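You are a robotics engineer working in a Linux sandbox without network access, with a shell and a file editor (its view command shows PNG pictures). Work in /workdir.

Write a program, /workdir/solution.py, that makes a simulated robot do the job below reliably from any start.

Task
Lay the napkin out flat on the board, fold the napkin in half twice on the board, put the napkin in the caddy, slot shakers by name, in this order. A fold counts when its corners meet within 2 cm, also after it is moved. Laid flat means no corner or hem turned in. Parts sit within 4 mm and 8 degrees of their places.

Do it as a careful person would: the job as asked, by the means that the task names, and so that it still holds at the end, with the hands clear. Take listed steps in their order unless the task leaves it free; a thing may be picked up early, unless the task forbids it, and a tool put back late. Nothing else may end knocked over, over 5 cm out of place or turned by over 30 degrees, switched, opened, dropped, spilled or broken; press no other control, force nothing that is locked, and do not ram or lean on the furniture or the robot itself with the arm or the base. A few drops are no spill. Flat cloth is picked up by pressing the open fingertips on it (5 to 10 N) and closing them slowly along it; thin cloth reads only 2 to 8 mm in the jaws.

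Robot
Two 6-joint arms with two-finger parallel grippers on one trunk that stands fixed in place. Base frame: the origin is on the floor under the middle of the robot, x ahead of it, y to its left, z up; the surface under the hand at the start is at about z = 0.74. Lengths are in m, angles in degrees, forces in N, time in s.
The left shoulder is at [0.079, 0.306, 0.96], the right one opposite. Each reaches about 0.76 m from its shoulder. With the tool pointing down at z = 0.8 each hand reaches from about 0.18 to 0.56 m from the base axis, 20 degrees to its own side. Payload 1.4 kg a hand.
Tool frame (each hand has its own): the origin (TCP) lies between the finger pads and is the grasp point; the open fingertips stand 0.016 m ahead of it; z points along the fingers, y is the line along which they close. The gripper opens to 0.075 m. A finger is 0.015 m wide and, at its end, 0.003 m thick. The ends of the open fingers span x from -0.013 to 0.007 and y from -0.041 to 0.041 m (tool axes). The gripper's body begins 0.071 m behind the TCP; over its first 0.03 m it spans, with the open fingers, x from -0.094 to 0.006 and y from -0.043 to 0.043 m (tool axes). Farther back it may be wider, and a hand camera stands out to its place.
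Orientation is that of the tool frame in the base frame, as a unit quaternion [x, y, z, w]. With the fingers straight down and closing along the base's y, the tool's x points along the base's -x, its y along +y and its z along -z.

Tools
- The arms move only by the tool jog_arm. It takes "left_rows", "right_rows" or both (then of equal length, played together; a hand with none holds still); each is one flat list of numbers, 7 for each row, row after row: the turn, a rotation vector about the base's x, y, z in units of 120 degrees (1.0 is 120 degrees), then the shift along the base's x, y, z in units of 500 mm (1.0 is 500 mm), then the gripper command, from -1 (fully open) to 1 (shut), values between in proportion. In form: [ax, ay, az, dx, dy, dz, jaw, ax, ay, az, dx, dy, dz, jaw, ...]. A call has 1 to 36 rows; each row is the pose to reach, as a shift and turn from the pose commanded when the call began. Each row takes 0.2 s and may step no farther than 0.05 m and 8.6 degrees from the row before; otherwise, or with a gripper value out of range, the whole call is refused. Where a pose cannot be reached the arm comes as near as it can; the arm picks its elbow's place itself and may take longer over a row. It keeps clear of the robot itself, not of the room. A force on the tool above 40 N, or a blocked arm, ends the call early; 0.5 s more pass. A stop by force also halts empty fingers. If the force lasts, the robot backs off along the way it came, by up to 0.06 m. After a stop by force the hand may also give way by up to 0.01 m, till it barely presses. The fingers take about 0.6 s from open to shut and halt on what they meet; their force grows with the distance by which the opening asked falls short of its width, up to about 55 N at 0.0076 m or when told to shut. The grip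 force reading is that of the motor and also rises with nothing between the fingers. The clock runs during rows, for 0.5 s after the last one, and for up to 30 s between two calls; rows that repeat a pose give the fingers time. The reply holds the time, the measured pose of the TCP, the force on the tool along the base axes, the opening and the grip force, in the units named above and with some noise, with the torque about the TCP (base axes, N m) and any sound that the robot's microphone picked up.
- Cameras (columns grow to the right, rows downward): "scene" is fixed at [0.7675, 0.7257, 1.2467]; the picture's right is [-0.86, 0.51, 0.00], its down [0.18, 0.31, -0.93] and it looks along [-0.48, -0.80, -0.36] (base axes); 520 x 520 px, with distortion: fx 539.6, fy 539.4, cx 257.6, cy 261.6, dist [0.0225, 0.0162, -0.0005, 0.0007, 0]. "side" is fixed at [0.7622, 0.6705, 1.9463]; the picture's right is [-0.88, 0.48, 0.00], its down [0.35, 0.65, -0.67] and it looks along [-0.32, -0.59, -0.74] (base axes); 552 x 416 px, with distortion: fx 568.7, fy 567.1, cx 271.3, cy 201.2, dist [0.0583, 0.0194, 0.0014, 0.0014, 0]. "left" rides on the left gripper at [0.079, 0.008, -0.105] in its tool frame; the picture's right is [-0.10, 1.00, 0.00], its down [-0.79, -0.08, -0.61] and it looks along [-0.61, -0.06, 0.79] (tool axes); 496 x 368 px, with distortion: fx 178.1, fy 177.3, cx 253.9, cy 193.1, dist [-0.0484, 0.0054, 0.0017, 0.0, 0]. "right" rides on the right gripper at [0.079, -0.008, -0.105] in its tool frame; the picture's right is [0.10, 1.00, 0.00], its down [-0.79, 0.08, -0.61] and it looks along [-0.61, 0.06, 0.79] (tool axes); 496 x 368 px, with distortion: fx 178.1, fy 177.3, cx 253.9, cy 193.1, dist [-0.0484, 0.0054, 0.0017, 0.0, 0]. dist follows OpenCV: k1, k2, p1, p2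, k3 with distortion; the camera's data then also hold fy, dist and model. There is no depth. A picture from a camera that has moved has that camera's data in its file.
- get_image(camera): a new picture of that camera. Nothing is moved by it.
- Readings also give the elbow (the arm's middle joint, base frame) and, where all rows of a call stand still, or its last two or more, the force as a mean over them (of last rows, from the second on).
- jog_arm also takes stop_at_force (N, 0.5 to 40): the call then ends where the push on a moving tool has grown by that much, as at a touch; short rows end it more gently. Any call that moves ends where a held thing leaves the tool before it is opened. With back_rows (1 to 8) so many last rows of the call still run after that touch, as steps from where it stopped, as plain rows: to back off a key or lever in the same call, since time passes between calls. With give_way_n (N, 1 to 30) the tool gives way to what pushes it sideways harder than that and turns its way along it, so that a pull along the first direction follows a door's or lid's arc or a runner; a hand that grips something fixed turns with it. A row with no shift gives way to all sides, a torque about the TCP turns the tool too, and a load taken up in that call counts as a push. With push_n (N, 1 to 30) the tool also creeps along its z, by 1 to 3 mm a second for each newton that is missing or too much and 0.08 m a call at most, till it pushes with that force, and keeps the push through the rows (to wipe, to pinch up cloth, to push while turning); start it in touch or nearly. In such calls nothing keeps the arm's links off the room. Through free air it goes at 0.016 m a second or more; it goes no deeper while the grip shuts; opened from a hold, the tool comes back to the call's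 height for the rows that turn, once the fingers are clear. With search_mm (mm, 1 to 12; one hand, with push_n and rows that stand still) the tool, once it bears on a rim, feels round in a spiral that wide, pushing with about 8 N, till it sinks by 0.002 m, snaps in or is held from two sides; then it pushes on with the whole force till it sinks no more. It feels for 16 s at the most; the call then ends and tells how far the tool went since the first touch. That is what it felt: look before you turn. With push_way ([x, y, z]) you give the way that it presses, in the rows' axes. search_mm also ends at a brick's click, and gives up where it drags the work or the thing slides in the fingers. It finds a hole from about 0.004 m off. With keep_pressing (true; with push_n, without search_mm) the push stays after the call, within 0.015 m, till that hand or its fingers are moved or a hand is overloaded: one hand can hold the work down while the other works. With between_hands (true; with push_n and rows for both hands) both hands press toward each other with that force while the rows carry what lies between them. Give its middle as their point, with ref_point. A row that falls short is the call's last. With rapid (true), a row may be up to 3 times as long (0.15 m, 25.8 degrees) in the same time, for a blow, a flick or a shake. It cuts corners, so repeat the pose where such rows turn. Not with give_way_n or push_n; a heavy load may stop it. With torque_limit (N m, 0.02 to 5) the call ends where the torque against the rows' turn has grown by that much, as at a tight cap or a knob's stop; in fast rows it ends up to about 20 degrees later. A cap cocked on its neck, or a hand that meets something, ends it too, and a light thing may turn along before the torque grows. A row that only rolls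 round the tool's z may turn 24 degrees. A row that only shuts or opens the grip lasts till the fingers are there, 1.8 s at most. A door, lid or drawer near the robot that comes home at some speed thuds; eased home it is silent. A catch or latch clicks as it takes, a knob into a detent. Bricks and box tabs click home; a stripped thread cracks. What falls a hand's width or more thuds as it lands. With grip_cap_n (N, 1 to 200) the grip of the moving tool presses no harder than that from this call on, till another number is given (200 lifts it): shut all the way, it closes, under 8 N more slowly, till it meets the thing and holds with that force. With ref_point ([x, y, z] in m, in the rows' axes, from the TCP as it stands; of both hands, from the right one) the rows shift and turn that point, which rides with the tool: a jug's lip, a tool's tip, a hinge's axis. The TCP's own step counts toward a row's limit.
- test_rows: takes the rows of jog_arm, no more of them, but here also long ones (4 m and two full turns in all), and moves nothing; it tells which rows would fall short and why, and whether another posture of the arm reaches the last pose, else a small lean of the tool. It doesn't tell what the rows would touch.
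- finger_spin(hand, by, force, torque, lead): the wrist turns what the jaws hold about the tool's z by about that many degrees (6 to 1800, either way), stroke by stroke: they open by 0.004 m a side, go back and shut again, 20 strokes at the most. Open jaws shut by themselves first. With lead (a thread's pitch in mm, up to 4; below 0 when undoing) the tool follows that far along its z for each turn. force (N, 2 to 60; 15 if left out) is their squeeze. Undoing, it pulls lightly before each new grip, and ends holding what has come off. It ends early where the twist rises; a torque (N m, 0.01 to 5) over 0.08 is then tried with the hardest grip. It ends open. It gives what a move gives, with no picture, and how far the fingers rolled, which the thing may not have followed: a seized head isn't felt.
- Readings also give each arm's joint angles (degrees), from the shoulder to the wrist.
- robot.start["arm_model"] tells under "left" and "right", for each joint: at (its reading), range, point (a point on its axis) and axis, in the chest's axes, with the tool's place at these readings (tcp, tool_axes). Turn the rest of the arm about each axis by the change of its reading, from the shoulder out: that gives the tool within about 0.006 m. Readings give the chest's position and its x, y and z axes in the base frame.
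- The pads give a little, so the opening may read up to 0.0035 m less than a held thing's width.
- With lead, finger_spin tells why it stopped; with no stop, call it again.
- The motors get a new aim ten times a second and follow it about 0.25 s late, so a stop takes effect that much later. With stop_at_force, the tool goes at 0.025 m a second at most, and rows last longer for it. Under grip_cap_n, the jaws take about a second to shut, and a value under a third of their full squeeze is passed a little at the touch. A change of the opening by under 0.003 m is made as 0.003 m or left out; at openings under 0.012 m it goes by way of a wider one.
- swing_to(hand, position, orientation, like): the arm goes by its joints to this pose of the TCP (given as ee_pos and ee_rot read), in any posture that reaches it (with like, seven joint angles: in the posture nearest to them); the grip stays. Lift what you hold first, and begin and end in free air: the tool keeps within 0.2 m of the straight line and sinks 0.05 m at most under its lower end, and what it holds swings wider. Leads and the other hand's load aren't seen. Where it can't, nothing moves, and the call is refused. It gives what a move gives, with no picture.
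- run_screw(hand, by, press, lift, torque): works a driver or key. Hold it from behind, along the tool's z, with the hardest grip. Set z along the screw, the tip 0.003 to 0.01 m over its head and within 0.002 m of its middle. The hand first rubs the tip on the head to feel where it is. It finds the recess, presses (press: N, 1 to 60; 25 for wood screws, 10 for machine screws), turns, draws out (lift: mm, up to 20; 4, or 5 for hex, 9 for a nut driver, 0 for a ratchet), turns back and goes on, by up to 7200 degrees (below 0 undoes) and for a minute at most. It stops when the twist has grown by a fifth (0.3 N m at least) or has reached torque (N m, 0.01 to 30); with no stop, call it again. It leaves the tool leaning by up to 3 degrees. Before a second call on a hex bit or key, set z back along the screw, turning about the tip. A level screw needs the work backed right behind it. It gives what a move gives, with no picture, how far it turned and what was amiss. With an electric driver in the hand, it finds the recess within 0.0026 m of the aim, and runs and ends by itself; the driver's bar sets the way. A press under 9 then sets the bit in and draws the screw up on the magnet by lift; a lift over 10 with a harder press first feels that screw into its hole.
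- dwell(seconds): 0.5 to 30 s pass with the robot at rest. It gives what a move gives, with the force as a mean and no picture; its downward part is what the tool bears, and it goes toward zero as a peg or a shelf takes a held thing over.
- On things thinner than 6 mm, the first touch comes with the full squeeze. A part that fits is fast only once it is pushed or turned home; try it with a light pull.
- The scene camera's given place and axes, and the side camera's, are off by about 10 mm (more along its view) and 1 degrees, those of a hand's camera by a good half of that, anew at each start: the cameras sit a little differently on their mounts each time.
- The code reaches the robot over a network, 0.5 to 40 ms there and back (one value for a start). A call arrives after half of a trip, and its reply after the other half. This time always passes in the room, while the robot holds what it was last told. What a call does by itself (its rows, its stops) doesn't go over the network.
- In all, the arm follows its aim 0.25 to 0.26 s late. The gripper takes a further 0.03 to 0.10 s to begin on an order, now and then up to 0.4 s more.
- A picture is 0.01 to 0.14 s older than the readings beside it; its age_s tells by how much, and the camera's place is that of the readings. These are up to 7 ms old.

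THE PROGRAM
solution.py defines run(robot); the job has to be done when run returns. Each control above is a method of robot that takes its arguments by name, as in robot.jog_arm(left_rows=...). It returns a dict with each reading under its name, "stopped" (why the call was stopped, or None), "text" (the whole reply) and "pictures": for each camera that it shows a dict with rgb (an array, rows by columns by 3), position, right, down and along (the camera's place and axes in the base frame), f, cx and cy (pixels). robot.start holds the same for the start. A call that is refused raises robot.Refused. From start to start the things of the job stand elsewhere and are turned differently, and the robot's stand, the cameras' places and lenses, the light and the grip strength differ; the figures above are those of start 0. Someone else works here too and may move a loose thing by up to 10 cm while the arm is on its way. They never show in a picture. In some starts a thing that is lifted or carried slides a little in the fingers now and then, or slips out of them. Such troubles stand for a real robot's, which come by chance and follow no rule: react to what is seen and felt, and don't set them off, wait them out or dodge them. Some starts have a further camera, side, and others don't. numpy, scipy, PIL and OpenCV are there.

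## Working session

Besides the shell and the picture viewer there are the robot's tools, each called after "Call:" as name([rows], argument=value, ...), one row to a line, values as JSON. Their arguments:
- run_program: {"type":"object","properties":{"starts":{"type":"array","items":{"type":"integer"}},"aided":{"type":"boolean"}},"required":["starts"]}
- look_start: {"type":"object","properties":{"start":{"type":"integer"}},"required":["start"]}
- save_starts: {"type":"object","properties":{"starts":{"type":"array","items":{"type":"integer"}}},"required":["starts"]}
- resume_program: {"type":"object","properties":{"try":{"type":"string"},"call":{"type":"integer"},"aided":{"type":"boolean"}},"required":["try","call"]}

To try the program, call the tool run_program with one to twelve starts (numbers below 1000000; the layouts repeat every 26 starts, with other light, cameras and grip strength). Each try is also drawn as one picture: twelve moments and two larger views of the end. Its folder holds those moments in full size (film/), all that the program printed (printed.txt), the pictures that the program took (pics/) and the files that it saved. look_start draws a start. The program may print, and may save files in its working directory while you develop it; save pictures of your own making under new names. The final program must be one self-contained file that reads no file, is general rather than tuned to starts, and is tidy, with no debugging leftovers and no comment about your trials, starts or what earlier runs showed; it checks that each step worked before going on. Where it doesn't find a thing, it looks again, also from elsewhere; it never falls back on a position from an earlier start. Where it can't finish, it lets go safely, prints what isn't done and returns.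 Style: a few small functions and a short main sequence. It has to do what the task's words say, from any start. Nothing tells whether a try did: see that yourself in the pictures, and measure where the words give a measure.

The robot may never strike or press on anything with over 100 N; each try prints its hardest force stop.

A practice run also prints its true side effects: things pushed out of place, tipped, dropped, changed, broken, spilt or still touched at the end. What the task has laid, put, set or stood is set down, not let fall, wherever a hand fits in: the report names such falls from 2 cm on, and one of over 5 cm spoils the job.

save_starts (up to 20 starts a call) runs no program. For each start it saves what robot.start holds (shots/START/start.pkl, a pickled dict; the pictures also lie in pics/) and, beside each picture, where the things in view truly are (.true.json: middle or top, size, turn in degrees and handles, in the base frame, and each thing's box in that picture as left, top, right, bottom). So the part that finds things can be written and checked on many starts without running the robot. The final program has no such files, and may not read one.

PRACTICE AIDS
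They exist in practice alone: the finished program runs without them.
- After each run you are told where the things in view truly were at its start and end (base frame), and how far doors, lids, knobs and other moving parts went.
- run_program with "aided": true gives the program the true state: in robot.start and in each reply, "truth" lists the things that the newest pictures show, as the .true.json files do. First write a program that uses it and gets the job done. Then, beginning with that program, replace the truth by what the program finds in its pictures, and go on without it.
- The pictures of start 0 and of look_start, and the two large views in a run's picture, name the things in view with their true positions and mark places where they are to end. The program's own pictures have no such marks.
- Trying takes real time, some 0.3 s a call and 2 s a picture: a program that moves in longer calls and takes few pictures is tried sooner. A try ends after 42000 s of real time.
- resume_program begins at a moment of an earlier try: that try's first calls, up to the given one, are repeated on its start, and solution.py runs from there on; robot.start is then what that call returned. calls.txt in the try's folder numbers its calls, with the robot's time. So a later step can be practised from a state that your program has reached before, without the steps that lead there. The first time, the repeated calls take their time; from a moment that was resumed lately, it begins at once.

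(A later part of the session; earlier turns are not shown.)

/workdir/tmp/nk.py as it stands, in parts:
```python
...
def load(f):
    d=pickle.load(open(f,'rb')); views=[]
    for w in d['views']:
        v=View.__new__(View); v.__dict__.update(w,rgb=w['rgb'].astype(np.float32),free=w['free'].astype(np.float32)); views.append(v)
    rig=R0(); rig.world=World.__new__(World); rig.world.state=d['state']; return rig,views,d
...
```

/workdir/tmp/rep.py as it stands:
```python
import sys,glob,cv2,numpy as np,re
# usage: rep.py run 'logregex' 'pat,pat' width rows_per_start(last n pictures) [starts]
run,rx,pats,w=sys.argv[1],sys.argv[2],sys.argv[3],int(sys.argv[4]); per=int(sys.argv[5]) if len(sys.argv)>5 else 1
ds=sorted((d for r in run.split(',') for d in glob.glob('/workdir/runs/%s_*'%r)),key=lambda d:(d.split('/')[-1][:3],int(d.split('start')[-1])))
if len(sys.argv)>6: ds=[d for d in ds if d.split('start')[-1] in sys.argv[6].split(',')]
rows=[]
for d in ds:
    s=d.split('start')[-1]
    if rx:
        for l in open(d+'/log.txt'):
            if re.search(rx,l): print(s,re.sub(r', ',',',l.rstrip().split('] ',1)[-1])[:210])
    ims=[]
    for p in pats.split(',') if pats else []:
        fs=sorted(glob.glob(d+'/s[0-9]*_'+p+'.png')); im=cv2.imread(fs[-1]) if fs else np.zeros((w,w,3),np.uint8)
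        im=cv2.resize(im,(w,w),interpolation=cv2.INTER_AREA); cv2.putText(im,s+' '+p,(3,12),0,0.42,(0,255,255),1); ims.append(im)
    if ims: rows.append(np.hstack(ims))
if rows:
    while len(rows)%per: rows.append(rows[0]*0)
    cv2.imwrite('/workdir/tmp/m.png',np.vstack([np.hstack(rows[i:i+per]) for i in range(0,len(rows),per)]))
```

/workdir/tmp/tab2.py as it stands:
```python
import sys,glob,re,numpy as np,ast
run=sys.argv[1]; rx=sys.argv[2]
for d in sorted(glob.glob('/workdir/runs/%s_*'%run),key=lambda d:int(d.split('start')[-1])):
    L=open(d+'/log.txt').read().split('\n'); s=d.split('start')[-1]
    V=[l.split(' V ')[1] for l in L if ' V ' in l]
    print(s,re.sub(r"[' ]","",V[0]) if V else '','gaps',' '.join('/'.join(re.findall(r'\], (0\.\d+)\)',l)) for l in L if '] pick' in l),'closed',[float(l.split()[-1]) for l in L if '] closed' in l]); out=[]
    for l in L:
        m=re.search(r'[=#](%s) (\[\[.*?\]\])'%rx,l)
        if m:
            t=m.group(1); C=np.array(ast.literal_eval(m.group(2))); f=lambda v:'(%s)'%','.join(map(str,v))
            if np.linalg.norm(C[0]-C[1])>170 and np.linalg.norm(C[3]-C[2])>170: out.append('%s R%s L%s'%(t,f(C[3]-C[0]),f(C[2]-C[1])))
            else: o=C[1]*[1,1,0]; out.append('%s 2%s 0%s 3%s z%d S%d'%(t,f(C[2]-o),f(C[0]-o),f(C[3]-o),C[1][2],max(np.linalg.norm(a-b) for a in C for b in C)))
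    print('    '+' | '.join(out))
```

```bash
cd /workdir; python3 tmp/tab2.py 107 'strip|again|placed2|square|heldC|carried|caddy'; python3 tmp/rep.py 107 'STOPPED|Error|stop|carry' 'strip,ptop2,plaid2,pplaced2,square,caddy' 220 1 2290,2316,2342,2368,2394,2420 | cut -c1-200
```

```text
1957 {carry:open,yaw:20} gaps 0.0016/0.0016 0.003 0.0 0.0028 0.0 0.0026 0.0 closed []
    strip R(-1,13,1) L(4,-1,1) | again R(-3,15,0) L(-6,6,1) | again R(-5,16,0) L(-6,7,-2) | again R(-5,16,0) L(-8,13,0) | square R(-6,16,0) L(-8,13,0)
1988 {carry:open} gaps 0.0015/0.0019 0.0023 0.0023 closed []
    strip R(0,14,0) L(3,4,0) | placed2 2(-86,-130,14) 0(-212,21,-16) 3(-65,-167,17) z14 S240 | square 2(-97,-125,1) 0(-214,22,-16) 3(-64,-169,17) z10 S245
1989 {carry:open} gaps 0.0016/0.002 0.0025 0.0019 0.0034 closed []
    strip R(-2,5,5) L(1,-22,0) | placed2 2(-11,5,24) 0(-41,36,1) 3(-8,-8,8) z35 S64 | square 2(3,-7,9) 0(-28,18,4) 3(3,-32,6) z23 S58 | heldC 2(0,-2,14) 0(-11,0,1) 3(4,-25,1) z24 S34 | carried 2(1,-2,9) 0(-10,-1,-5) 3(121,176,-12) z19 S220 | caddy 2(7,-11,-6) 0(-26,0,-9) 3(116,181,-13) z6 S230
2014 {carry:open,hang:1} gaps 0.0017/0.0017 0.0026 0.0024 closed []
    strip R(7,2,1) L(-3,-16,0) | placed2 2(2,-1,15) 0(-14,-3,1) 3(45,-31,10) z12 S65 | square 2(0,-14,10) 0(-16,-9,1) 3(40,-46,11) z16 S67
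2015 {yaw:90} gaps 0.0016/0.0019 0.0024 0.0019 closed []
    strip R(-27,19,4) L(2,18,0) | placed2 2(-3,-3,12) 0(-13,10,1) 3(-51,-49,6) z1 S70 | square 2(1,3,7) 0(-13,10,1) 3(-48,-49,6) z3 S71
2041 {carry:open,P:(0.024,0.075)} gaps 0.0014/0.0022 0.0025 0.0011 closed []
    strip R(-9,43,0) L(65,2,0) | placed2 2(-32,-84,8) 0(-118,-13,1) 3(-3,-140,25) z3 S173 | square 2(-60,-72,1) 0(-116,-14,1) 3(8,-151,12) z7 S185
2290 {} gaps 0.0014/0.0022 0.0022 0.0025 0.0018 closed []
    strip R(-4,8,0) L(2,-4,1) | placed2 2(10,15,4) 0(13,7,9) 3(24,9,26) z16 S27 | square 2(21,32,5) 0(21,21,9) 3(21,15,19) z1 S38 | heldC 2(16,31,3) 0(17,23,10) 3(18,18,17) z2 S34 | carried 2(27,27,-18) 0(12,2,-18) 3(13,-4,-5) z-19 S38 | caddy 2(28,26,-19) 0(12,2,-19) 3(12,-4,-6) z-21 S38
2316 {carry:open,hang:1} gaps 0.0015/0.0019 0.0025 0.0019 0.0065 closed []
    strip R(7,6,7) L(-1,-5,0) | placed2 2(17,8,0) 0(11,-10,10) 3(16,-7,20) z4 S25 | square 2(30,7,1) 0(8,-14,3) 3(17,-8,21) z1 S30 | heldC 2(9,-4,1) 0(10,-3,21) 3(14,-16,39) z10 S40 | carried 2(96,44,12) 0(-110,104,21) 3(-105,90,41) z-13 S214 | caddy 2(96,44,13) 0(-124,105,-15) 3(-125,105,-2) z-13 S230
2342 {yaw:90,carry:open} gaps 0.0017/0.0019 0.0022 0.002 0.0061 closed []
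    strip R(6,2,8) L(-4,-7,3) | placed2 2(-19,18,8) 0(-10,18,8) 3(-16,28,31) z1 S44 | square 2(-28,17,5) 0(-11,12,1) 3(5,13,28) z1 S40 | heldC 2(3,-4,17) 0(-5,5,0) 3(7,11,33) z0 S35 | carried 2(-10,-20,1) 0(-14,-11,-15) 3(-7,-1,21) z-16 S38 | caddy 2(-16,-16,7) 0(-16,-13,-13) 3(-2,-6,22) z-16 S38
2368 {yaw:45,carry:open,hang:1,P:(0.024,0.075)} gaps 0.0015/0.0019 0.0027 0.0015 closed []
    strip R(-6,-2,8) L(-6,-12,0) | placed2 2(-4,69,11) 0(7,69,18) 3(7,73,26) z2 S77 | square 2(-4,79,10) 0(8,78,15) 3(5,84,23) z1 S86
2394 {lean:22,d:0.027} gaps 0.0019/0.0019 0.0063 0.0022 closed []
    strip R(24,1,12) L(-8,-16,0) | placed2 2(84,201,7) 0(169,53,12) 3(87,170,30) z-3 S218 | square 2(87,248,7) 0(167,97,11) 3(60,232,1) z-17 S263
2420 {hang:1} gaps 0.0018/0.0086 0.0023 0.0018 0.0034 closed []
    strip R(-6,10,2) L(1,2,0) | placed2 2(9,11,1) 0(11,10,15) 3(19,8,23) z14 S24 | square 2(19,24,1) 0(19,24,14) 3(23,28,23) z1 S42 | heldC 2(16,24,1) 0(19,24,12) 3(22,28,19) z3 S39 | carried 2(7,18,-11) 0(11,21,-8) 3(15,33,-10) z-6 S36 | caddy 2(8,18,-11) 0(12,21,-10) 3(16,33,-12) z-7 S37
2290 carry closed right -55 35
2316 V {'carry': 'open','hang': 1}
2316 carry open right 137 -43
2342 V {'yaw': 90,'carry': 'open'}
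2342 carry open right -138 42
2368 V {'yaw': 45,'carry': 'open','hang': 1,'P': (0.024,0.075)}
2420 carry closed right -54 36
```

View /workdir/tmp/m.png

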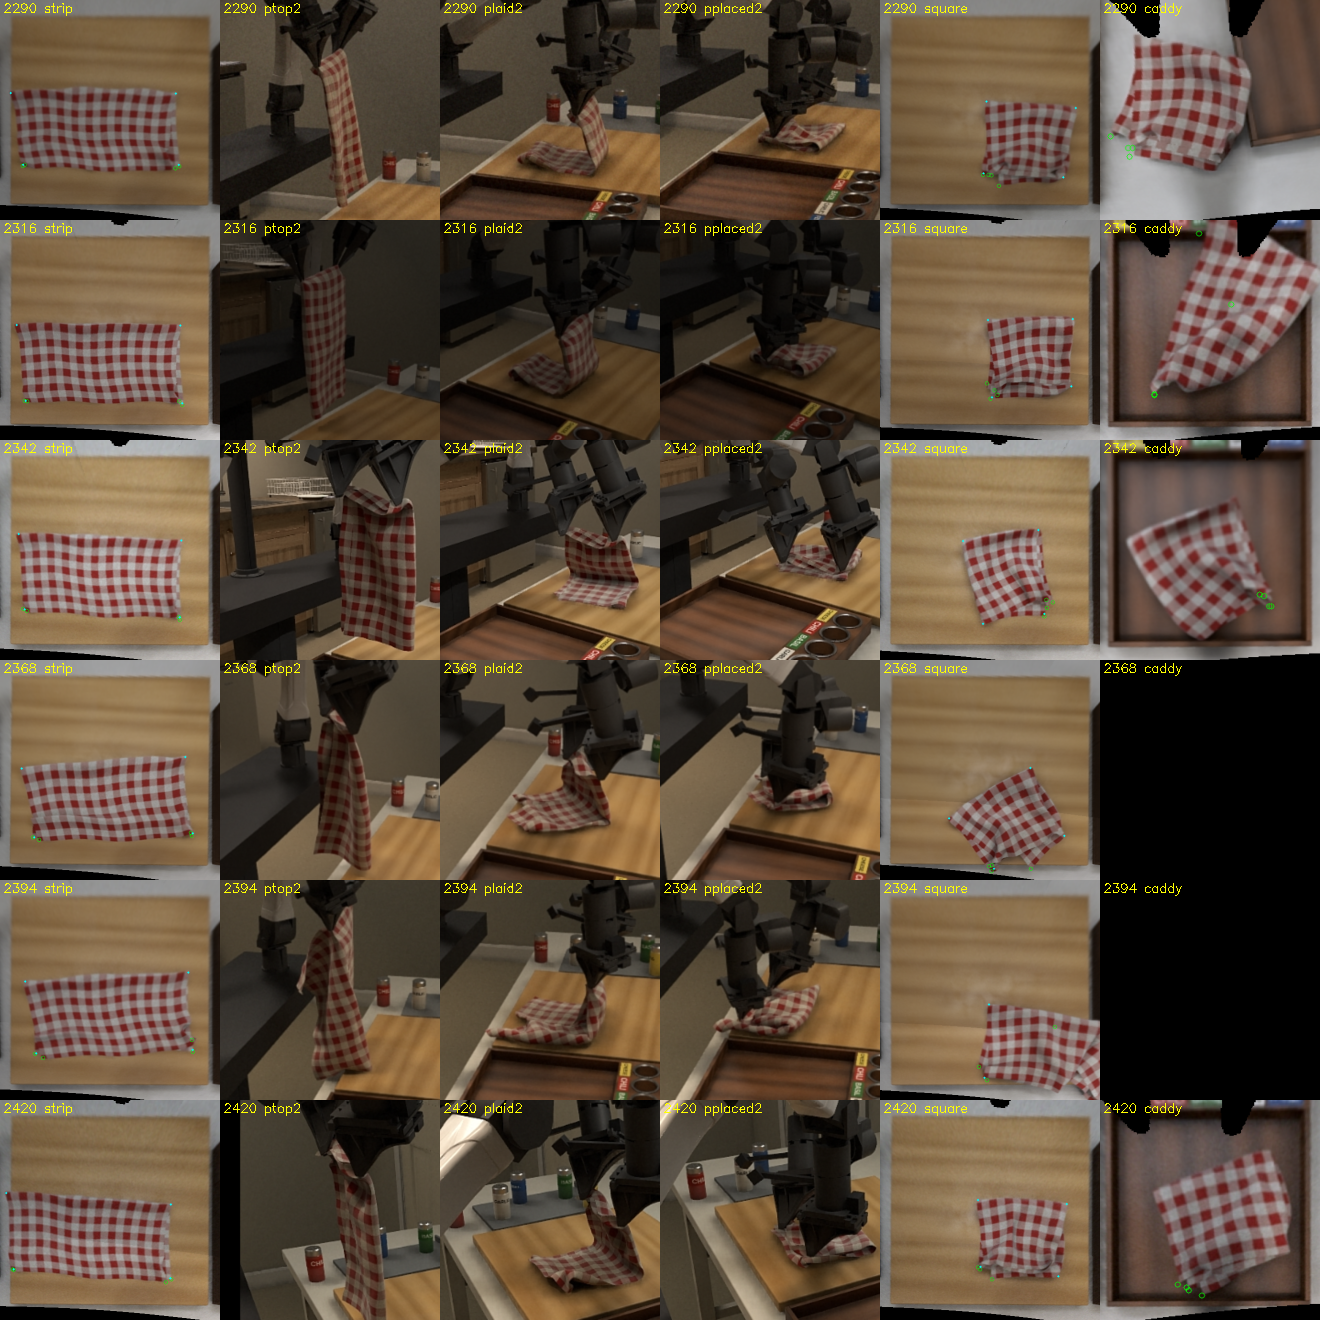

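```bash
cd /workdir; for s in 2290 2316 2342 2420 2368 1989 2014 2015; do echo == $s; grep -E '#(heldE|top2|laid2|placed2)|=square|below' runs/107_start$s/log.txt | sed 's/, /,/g' | cut -c1-170; done; python3 tmp/rep.py 107 'STOPPED|Error|stop' 'strip,ptop2,plaid2,pplaced2,square,caddy' 220 1 1989,2014,2015,2041,1988,1957 | cut -c1-200
```

```text
== 2290
[111 164s] #heldE [[-97,-146,1],[-123,153,1],[-131,141,1],[-102,-136,18]] tips [[-91,-134,4],[19,-113,8]] [0.0022,0.0025]
[113 169s] #top2 [[-225,-4,305],[-243,13,51],[-172,26,51],[-218,1,324]] tips [[-218,-12,311],[-208,-132,307]] [0.0022,0.0022]
[115 174s] #laid2 [[-39,-9,110],[-134,0,14],[-123,12,12],[-30,-5,129]] tips [[-30,-21,119],[-18,-134,117]] [0.0022,0.0022]
[117 174s] below [[-125.0,4.0],[-133.0,-133.0]] wished [-129.  -82.]
[120 177s] below [[-126.0,3.0],[-130.0,-136.0]] wished [-129.  -82.]
[125 181s] #placed2 [[-129,4,9],[-142,-3,16],[-132,12,4],[-118,6,26]] tips [[-120,-6,13],[-109,-113,15]] [0.0022,0.0022]
[133 191s] =square [[-130,3,9],[-151,-18,1],[-130,14,5],[-130,-3,19]] pairs [[0,-11,4],[-21,-15,-18]] spread 38 open 0.26 top 35
== 2316
[115 169s] #heldE [[-135,-148,2],[-145,156,1],[-147,151,1],[-135,-142,10]] tips [[-129,-141,5],[-5,-124,4]] [0.0022,0.0019]
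[117 175s] #top2 [[-219,-4,309],[-181,10,44],[-180,10,46],[-216,0,320]] tips [[-215,-9,314],[-207,-134,316]] [0.0025,0.0019]
[119 180s] #laid2 [[-33,-8,116],[-133,-7,5],[-126,-3,4],[-29,-5,126]] tips [[-29,-16,122],[-15,-138,121]] [0.0025,0.0019]
[121 180s] below [[-134.0,-18.0],[-111.0,-161.0]] wished [-130.  -83.]
[124 182s] below [[-134.0,-17.0],[-105.0,-163.0]] wished [-129.  -82.]
[127 185s] #placed2 [[-132,-19,10],[-143,-9,4],[-126,-1,0],[-127,-16,20]] tips [[-126,-26,13],[-91,-137,14]] [0.0025,0.0019]
[135 195s] =square [[-129,-14,3],[-137,0,1],[-107,7,1],[-120,-8,21]] pairs [[8,-14,2],[13,15,-20]] spread 30 open 0.26 top 32
== 2342
[109 164s] #heldE [[-124,-145,0],[-124,159,1],[-132,146,4],[-129,-133,23]] tips [[-117,-136,4],[5,-124,4]] [0.0023,0.002]
[111 169s] #top2 [[-155,-222,316],[-153,-204,49],[-158,-202,53],[-161,-209,338]] tips [[-146,-212,320],[-31,-202,311]] [0.0023,0.002]
[113 174s] #laid2 [[-149,-48,113],[-101,-128,1],[-121,-111,8],[-155,-36,136]] tips [[-144,-38,115],[-22,-29,122]] [0.0023,0.002]
[115 174s] below [[-120.0,-110.0],[45.0,-94.0]] wished [ -76. -139.]
[118 176s] below [[-119.0,-110.0],[46.0,-93.0]] wished [ -76. -139.]
[123 181s] #placed2 [[-113,-109,8],[-103,-127,1],[-122,-109,8],[-119,-99,31]] tips [[-108,-101,14],[19,-76,14]] [0.0023,0.002]
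[131 192s] =square [[-115,-114,1],[-104,-126,1],[-132,-109,5],[-99,-113,28]] pairs [[17,-5,-4],[-5,-13,-27]] spread 40 open 0.26 top 28
== 2420
[110 172s] #heldE [[-131,-128,6],[-128,168,1],[-131,165,1],[-131,-121,14]] tips [[-119,-117,5],[1,-101,10]] [0.0023,0.0018]
[112 177s] #top2 [[-226,5,307],[-208,28,51],[-191,33,47],[-220,5,317]] tips [[-216,-10,311],[-208,-136,308]] [0.0023,0.0018]
[114 182s] #laid2 [[-40,-2,120],[-131,13,12],[-122,24,1],[-32,-3,128]] tips [[-29,-19,123],[-21,-136,116]] [0.0023,0.0018]
[116 182s] below [[-132.0,5.0],[-132.0,-115.0]] wished [-129.  -81.]
[119 185s] below [[-117.0,18.0],[-124.0,-125.0]] wished [-129.  -81.]
[124 189s] #placed2 [[-120,23,15],[-131,13,14],[-122,24,1],[-112,21,23]] tips [[-111,8,14],[-103,-103,15]] [0.0023,0.0018]
[132 199s] =square [[-119,21,14],[-138,-3,1],[-119,21,1],[-115,25,23]] pairs [[-4,-4,-9],[-19,-24,0]] spread 42 open 0.26 top 30
== 2368
[112 174s] #heldE [[-120,-173,11],[-146,127,1],[-171,103,1],[-124,-172,19]] tips [[-109,-166,4],[12,-135,5]] [0.0027,0.0015]
[114 180s] #top2 [[-235,-109,320],[-253,-126,41],[-257,-87,67],[-237,-106,329]] tips [[-224,-114,313],[-134,-205,314]] [0.0027,0.0015]
[116 184s] #laid2 [[-100,3,118],[-195,-80,1],[-202,-11,13],[-102,7,126]] tips [[-91,-4,112],[1,-81,114]] [0.0027,0.0015]
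[118 184s] below [[-194.0,-12.0],[-123.0,-158.0]] wished [-114. -122.]
[121 188s] below [[-195.0,-16.0],[-129.0,-146.0]] wished [-114. -121.]
[126 192s] #placed2 [[-192,-12,18],[-199,-81,2],[-203,-12,11],[-192,-8,26]] tips [[-184,-22,13],[-121,-116,16]] [0.0027,0.0015]
[134 202s] =square [[-190,-3,15],[-198,-81,1],[-202,-2,10],[-193,3,23]] pairs [[3,-6,-8],[4,-79,-9]] spread 86 open 0.28 top 30
== 1989
[165 218s] #heldE [[-95,-83,1],[-128,199,8],[-121,208,6],[-102,-77,8]] tips [[-26,218,-4],[-116,193,6]] [0.0019,0.0025]
[167 224s] #top2 [[-183,63,59],[-176,10,320],[-181,21,309],[-171,-4,66]] tips [[-155,114,325],[-168,22,328]] [0.0019,0.0025]
[169 229s] #laid2 [[-97,28,1],[10,15,112],[0,23,103],[-66,-19,10]] tips [[26,127,119],[17,28,113]] [0.0019,0.0025]
[171 229s] below [[-87.0,92.0],[-96.0,21.0]] wished [-83.  86.]
[174 233s] below [[-82.0,96.0],[-60.0,-17.0]] wished [-83.  86.]
[177 236s] #placed2 [[-100,26,1],[-59,-10,35],[-70,-5,24],[-67,-18,8]] tips [[-38,81,50],[-52,2,33]] [0.0019,0.0025]
[186 247s] =square [[-109,43,4],[-81,25,23],[-78,18,9],[-78,-7,6]] pairs [[-28,18,-19],[0,25,3]] spread 59 open 0.25 top 47
== 2014
[110 166s] #heldE [[-174,-146,1],[-149,152,5],[-152,151,9],[-168,-143,2]] tips [[-31,140,5],[-142,146,6]] [0.0024,0.0024]
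[112 172s] #top2 [[-230,-42,43],[-224,9,318],[-224,8,322],[-196,-60,74]] tips [[-204,131,317],[-217,19,326]] [0.0024,0.0024]
[114 176s] #laid2 [[-149,-16,2],[-35,14,117],[-33,13,120],[-97,-38,10]] tips [[-14,139,116],[-27,25,120]] [0.0024,0.0024]
[116 176s] below [[-112.0,114.0],[-147.0,26.0]] wished [-129.   85.]
[119 180s] below [[-110.0,113.0],[-150.0,-14.0]] wished [-129.   85.]
[124 185s] #placed2 [[-167,-17,1],[-153,-14,12],[-151,-15,15],[-108,-45,10]] tips [[-96,85,16],[-143,-6,13]] [0.0024,0.0024]
[132 195s] =square [[-172,7,1],[-156,16,16],[-156,2,10],[-116,-30,11]] pairs [[-16,-9,-15],[-40,32,-1]] spread 67 open 0.27 top 50
== 2015
[164 217s] #heldE [[-102,-123,1],[-85,190,1],[-83,180,5],[-129,-98,4]] tips [[30,170,2],[-84,182,6]] [0.0019,0.0024]
[166 222s] #top2 [[-134,209,43],[-99,217,310],[-101,211,324],[-134,207,66]] tips [[8,212,312],[-102,212,326]] [0.0019,0.0024]
[168 227s] #laid2 [[-91,155,2],[-88,45,104],[-91,39,117],[-128,96,7]] tips [[23,25,114],[-90,41,120]] [0.0019,0.0024]
[170 227s] below [[45.0,113.0],[-89.0,153.0]] wished [-30. 140.]
[173 230s] below [[40.0,108.0],[-89.0,153.0]] wished [-30. 140.]
[178 235s] #placed2 [[-91,155,1],[-78,145,1],[-81,142,12],[-129,96,6]] tips [[10,98,13],[-82,142,13]] [0.0019,0.0024]
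[186 246s] =square [[-95,155,1],[-82,145,3],[-81,148,7],[-130,96,6]] pairs [[35,59,-5],[-1,-3,-4]] spread 71 open 0.26 top 41
1957 STOPPED stopped in row 15 (right hand): the held thing left the tool; the commanded pose is now the measured one
1988 STOPPED stopped in row 9 (left hand): the arm was blocked; the commanded pose is now the measured one
1988 STOPPED stopped in row 2 (left hand): the arm was blocked; the commanded pose is now the measured one
```

View /workdir/tmp/m.png

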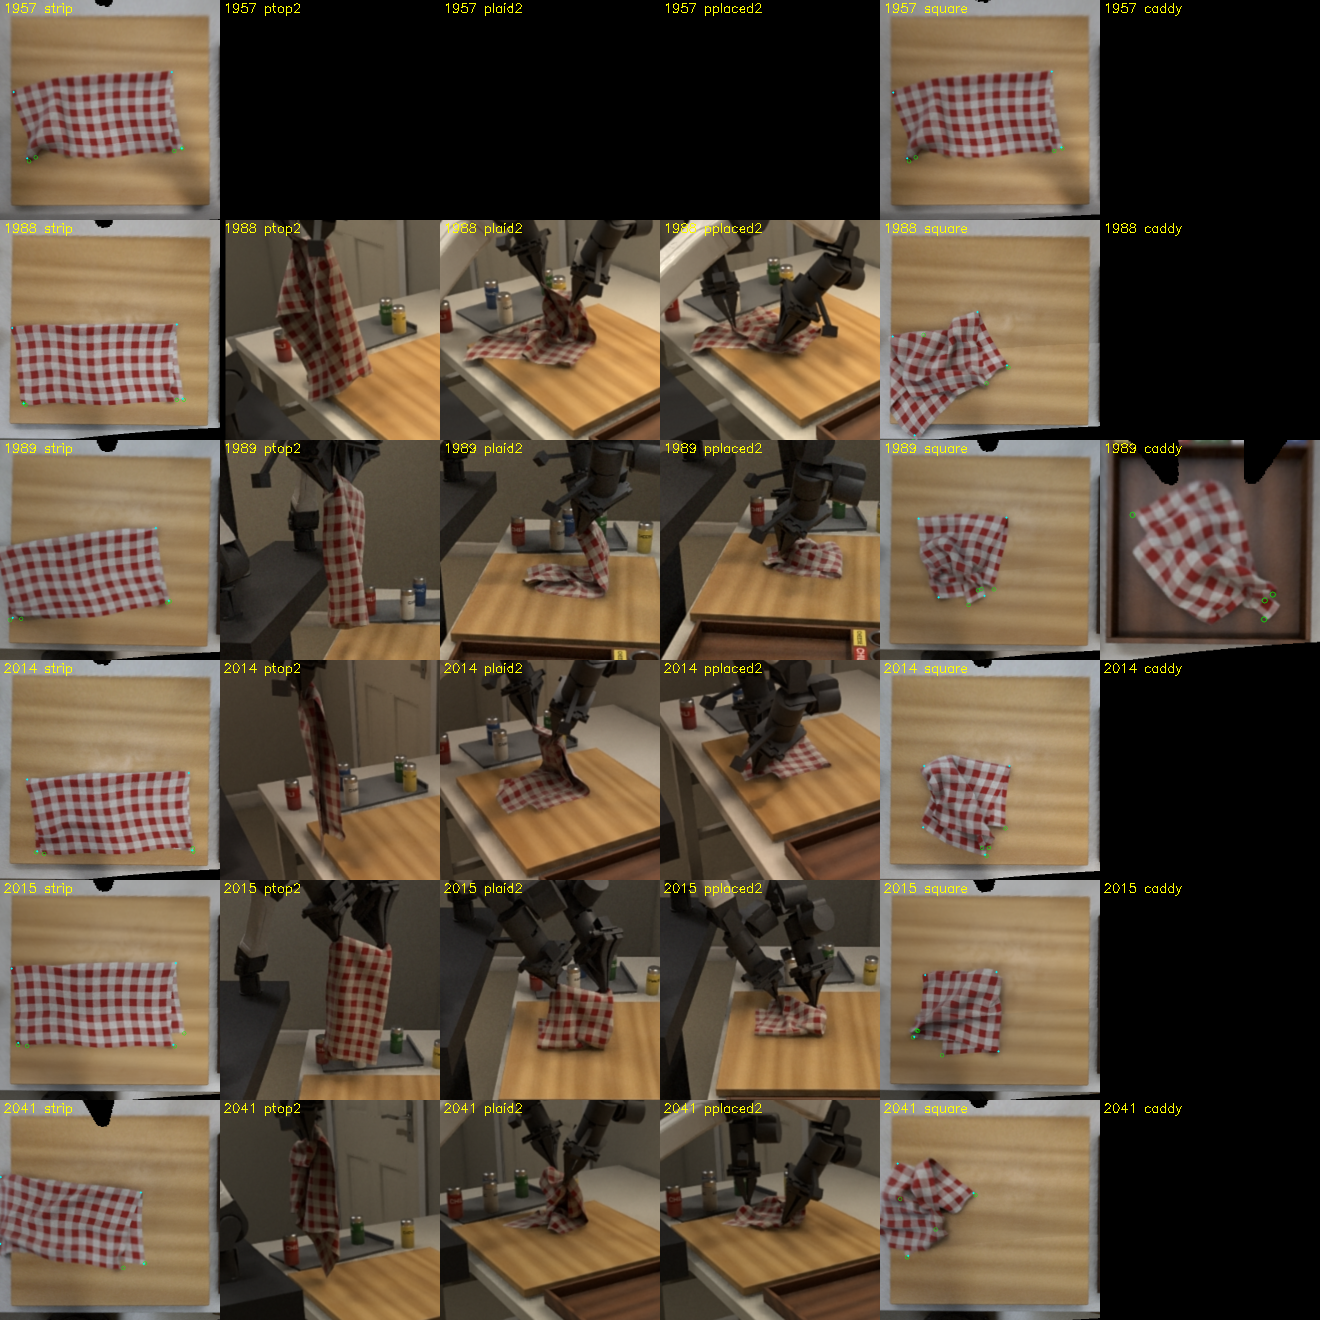

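```bash
cd /workdir; for s in 1988 2041 2394 1957; do echo == $s; grep -E '#(placed|heldA|heldE|top2)|=strip|pick' runs/107_start$s/log.txt | sed 's/, /,/g' | cut -c1-170; done; echo; python3 - <<'E'
import pickle
c=pickle.load(open('/workdir/runs/107_start2290/calls.pkl','rb')); last=None
for i,(n,kw,r) in enumerate(c):
    for t in r.get('truth') or []:
        if t['name']=='caddy':
            p=t.get('centre',t.get('top')); 
            if last is None or abs(p[1]-last[1])>0.003: print(i+1,r['t'],n,p,t.get('yaw'),r.get('right_ee_pos'))
            last=p
E
tail -12 runs/107_start2290/log.txt | cut -c1-200; cat runs/107_start2290/printed.txt | head; ls runs/107_start2290/film
```

```text
== 1988
[121 164s] pick True [('l','t0',[-3,-3],0.0015),('r','t0',[-2,2],0.0019)]
[133 181s] #placed [[-140,-148,1],[-150,169,1],[-125,155,16],[-138,-137,12]] tips [[-126,157,13],[-134,-134,11]] [0.0015,0.0019]
[140 190s] =strip [[-140,-147,1],[-150,170,1],[-147,174,1],[-140,-133,1]] pairs [[0,-14,0],[-3,-4,0]] spread 321 open 0.52 top 13
[146 205s] pick True [('r','t0',[-2,0],0.0023)]
[147 205s] #heldA [[-149,-132,1],[-134,184,1],[-147,173,0],[-150,-116,1]] tips [[-251,725,208],[-138,166,4]] [0.0391,0.0023]
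[157 220s] pick True [('l','t21',[11,1],0.0023)]
[158 220s] #heldE [[-155,-123,1],[-123,195,1],[-135,183,0],[-157,-106,1]] tips [[-4,169,6],[-126,174,5]] [0.0023,0.0023]
[160 226s] #top2 [[-227,119,-21],[-212,87,188],[-223,8,309],[-209,-23,78]] tips [[-208,134,313],[-217,14,325]] [0.0023,0.0023]
[172 242s] #placed2 [[-224,153,-16],[-12,132,14],[-98,2,14],[-77,-35,17]] tips [[-125,135,20],[-93,13,22]] [0.0023,0.0023]
== 2041
[125 162s] pick True [('l','t0',[-4,-6],0.0014),('r','t0',[-6,1],0.0022)]
[137 179s] #placed [[-118,-106,1],[-84,208,1],[-21,196,1],[-111,-92,10]] tips [[-48,213,12],[-110,-92,10]] [0.0014,0.0022]
[144 188s] =strip [[-107,-69,1],[-84,243,-21],[-19,245,-21],[-116,-26,1]] pairs [[9,-43,0],[-65,-2,0]] spread 326 open 0.51 top 15
[150 201s] pick True [('r','t0',[7,16],0.0025)]
[151 201s] #heldA [[-118,-33,1],[-84,245,-18],[-19,237,-20],[-136,33,1]] tips [[-170,784,207],[-50,226,-9]] [0.0392,0.0025]
[160 216s] pick True [('l','t24',[10,-7],0.0011)]
[161 216s] #heldE [[-103,-29,1],[-84,228,-20],[-18,229,-12],[-124,34,1]] tips [[52,194,12],[-55,201,12]] [0.0011,0.0025]
[163 222s] #top2 [[-129,110,3],[-157,147,150],[-166,51,282],[-145,-10,135]] tips [[-171,138,295],[-178,20,327]] [0.0007,0.0025]
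[175 236s] #placed2 [[-90,141,1],[28,154,3],[-4,70,8],[25,14,25]] tips [[-25,189,15],[16,34,14]] [0.0007,0.0025]
== 2394
[75 116s] pick True [('l','t0',[-7,3],0.0019),('r','t0',[-9,8],0.0019)]
[87 133s] #placed [[-109,-162,1],[-130,157,1],[-104,142,10],[-94,-140,16]] tips [[-106,147,13],[-100,-146,11]] [0.0019,0.0019]
[95 142s] =strip [[-124,-165,1],[-127,151,1],[-135,135,1],[-100,-164,13]] pairs [[-24,-1,-12],[8,16,0]] spread 316 open 0.51 top 17
[104 161s] pick True [('l','t0',[-2,-1],0.0063)]
[105 161s] #heldA [[-118,-164,4],[-128,149,1],[-138,131,1],[-106,-153,17]] tips [[-112,-156,2],[-241,-597,209]] [0.0063,0.0448]
[114 174s] pick True [('r','t18',[14,-2],0.0022)]
[115 174s] #heldE [[-107,-166,6],[-130,134,1],[-143,114,1],[-99,-157,20]] tips [[-99,-162,5],[28,-144,11]] [0.0059,0.0022]
[117 180s] #top2 [[-254,-169,179],[-250,-120,-29],[-247,12,33],[-213,-5,327]] tips [[-215,-8,310],[-214,-140,306]] [0.0059,0.0022]
[129 194s] #placed2 [[-62,-115,12],[-231,-168,-3],[-147,33,7],[-144,2,30]] tips [[-149,7,15],[-180,-153,15]] [0.0059,0.0026]
== 1957
[122 168s] pick True [('l','t0',[0,-3],0.0016),('r','t0',[-1,2],0.0016)]
[132 184s] #placed [[-76,-204,1],[-89,110,1],[-66,100,10],[-76,-188,14]] tips [[-68,101,12],[-70,-183,12]] [0.0016,0.0016]
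[139 192s] =strip [[-77,-204,1],[-89,109,1],[-85,108,2],[-78,-191,2]] pairs [[1,-13,-1],[-4,1,-1]] spread 313 open 0.51 top 14
[145 207s] pick True [('r','t0',[-1,5],0.003)]
[146 207s] #heldA [[-88,-184,1],[-85,110,19],[-91,113,20],[-91,-170,1]] tips [[-133,518,207],[-76,103,2]] [0.0394,0.003]
[156 221s] pick False [('l','t3',[8,5],0.0)]
[173 249s] pick True [('r','t0',[-3,-1],0.0028)]
[174 249s] #heldA [[-90,-175,1],[-90,119,16],[-97,122,18],[-94,-159,1]] tips [[-134,519,208],[-77,109,1]] [0.044,0.0028]
[184 263s] pick False [('l','t3',[9,6],0.0)]
[199 285s] pick True [('r','t0',[-4,-4],0.0026)]
[200 285s] #heldA [[-90,-152,1],[-89,140,17],[-100,143,20],[-94,-135,1]] tips [[-135,517,210],[-77,129,6]] [0.0438,0.0026]
[210 299s] pick False [('l','t3',[7,5],0.0)]

1 3.9 jog_arm [0.453, -0.27, 0.746] -90.0 [0.2722, -0.511, 0.9854]
144 210.7 jog_arm [0.548, -0.432, 0.746] -81.0 [0.5016, -0.316, 0.7836]
144 210.7 jog_arm [0.584, -0.426, 0.755] -81.0 [0.5016, -0.316, 0.7836]
[120 177s] checkpoint
[120 177s] below [[-126.0, 3.0], [-130.0, -136.0]] wished [-129.  -82.]
[125 181s] #placed2 [[-129, 4, 9], [-142, -3, 16], [-132, 12, 4], [-118, 6, 26]] tips [[-120, -6, 13], [-109, -113, 15]] [0.0022, 0.0022]
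[132 191s] @square z[ 9  1  5 19] open 0.26 err [148   3 130 215] A0.26 [144 160 141 179] b[ 3 -9 15  6]
[132 191s] checkpoint
[133 191s] =square [[-130, 3, 9], [-151, -18, 1], [-130, 14, 5], [-130, -3, 19]] pairs [[0, -11, 4], [-21, -15, -18]] spread 38 open 0.26 top 35
[133 191s] carry closed right -55 35
[142 205s] pick True [('r', 't10', [8, -3], 0.0018)]
[143 205s] #heldC [[-125, -13, 10], [-142, -36, 2], [-126, -5, 3], [-124, -18, 17]] tips [[-241, 428, 211], [-8, -147, 7]] [0.0, 0.0018]
[145 211s] #carried [[-111, -244, -18], [-123, -246, -19], [-96, -219, -18], [-110, -250, -5]] tips [[-241, 428, 211], [-15, -401, 13]] [0.0, 0.0018]
[150 217s] checkpoint
[151 217s] =caddy [[-112, -243, -19], [-124, -245, -21], [-96, -219, -19], [-112, -249, -6]] pairs [[-16, -24, 0], [-12, 4, -15]] spread 38 open 0.26 top 18
00_0s.png
01_18s.png
02_48s.png
03_65s.png
04_81s.png
05_105s.png
06_128s.png
07_151s.png
08_164s.png
09_181s.png
10_205s.png
11_217s.pngTraceback (most recent call last):
  File "<stdin>", line 7, in <module>
KeyError: 't'
```

```bash
cd /workdir; python3 - <<'E'
import pickle,glob,numpy as np
for f in sorted(glob.glob('/workdir/runs/*/calls.pkl')):
    run=f.split('/')[-2]
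    if int(run[:3])<92: continue
    try: c=pickle.load(open(f,'rb'))
    except Exception: continue
    last={}; t=0; out=[]
    for i,(n,kw,r) in enumerate(c):
        t=r.get('t',t)
        for o in r.get('truth') or []:
            key='centre' if 'centre' in o else 'top'
            if o['name']=='napkin' or key not in o: continue
            k=(o['name'],key); p=np.array(o[key])
            if k in last and np.linalg.norm(p-last[k][0])>0.008 and not (run[:3]=='094' and 'shaker' in k[0]): out.append("%s %d-%d t%.0f %s"%(k[0][:7]+k[1][0],last[k][1],i+1,t,((p-last[k][0])*1000).round().astype(int)))
            last[k]=(p,i+1)
    if out: print(run,out[:6])
E
sed -n 140,147p runs/107_start2290/calls.txt | cut -c1-200
```

```text
094_start12 ['caddyt 404-405 t542 [-25  22   0]', 'caddyc 404-405 t542 [-24  23   0]', 'caddyt 478-479 t670 [-15  -7   0]', 'caddyc 478-479 t670 [-14  -5   0]']
094_start13 ['caddyt 366-367 t478 [-9  7  0]', 'caddyc 366-367 t478 [-10   7   0]', 'caddyt 367-368 t480 [-18  12   0]', 'caddyc 367-368 t480 [-18  13   0]', 'caddyt 396-397 t536 [-25   7   0]', 'caddyc 396-397 t536 [-26   6   0]']
094_start9 ['caddyt 454-455 t584 [-29  -1   0]', 'caddyc 454-455 t584 [-29  -3   0]', 'caddyt 456-457 t585 [-26   5   0]', 'caddyc 456-457 t585 [-26   2   0]', 'caddyt 461-462 t606 [-64  13   0]', 'caddyc 461-462 t606 [-64  10   0]']
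105_start1937 ['garlic c 213-214 t278 [-23  30   0]', 'garlic c 237-238 t315 [-89  66 -20]']
107_start2041 ['garlic c 137-138 t181 [-18  26   3]', 'garlic c 138-139 t183 [ 6 -8 -3]']
107_start2290 ['caddyt 143-144 t211 [  95 -162    0]', 'caddyc 143-144 t211 [  95 -156    0]']
140 200.8 s jog_arm
141 204.1 s jog_arm
142 205.0 s jog_arm
143 205.1 s get_image
144 210.7 s jog_arm
145 210.7 s get_image
146 212.4 s jog_arm
147 214.1 s jog_arm
```

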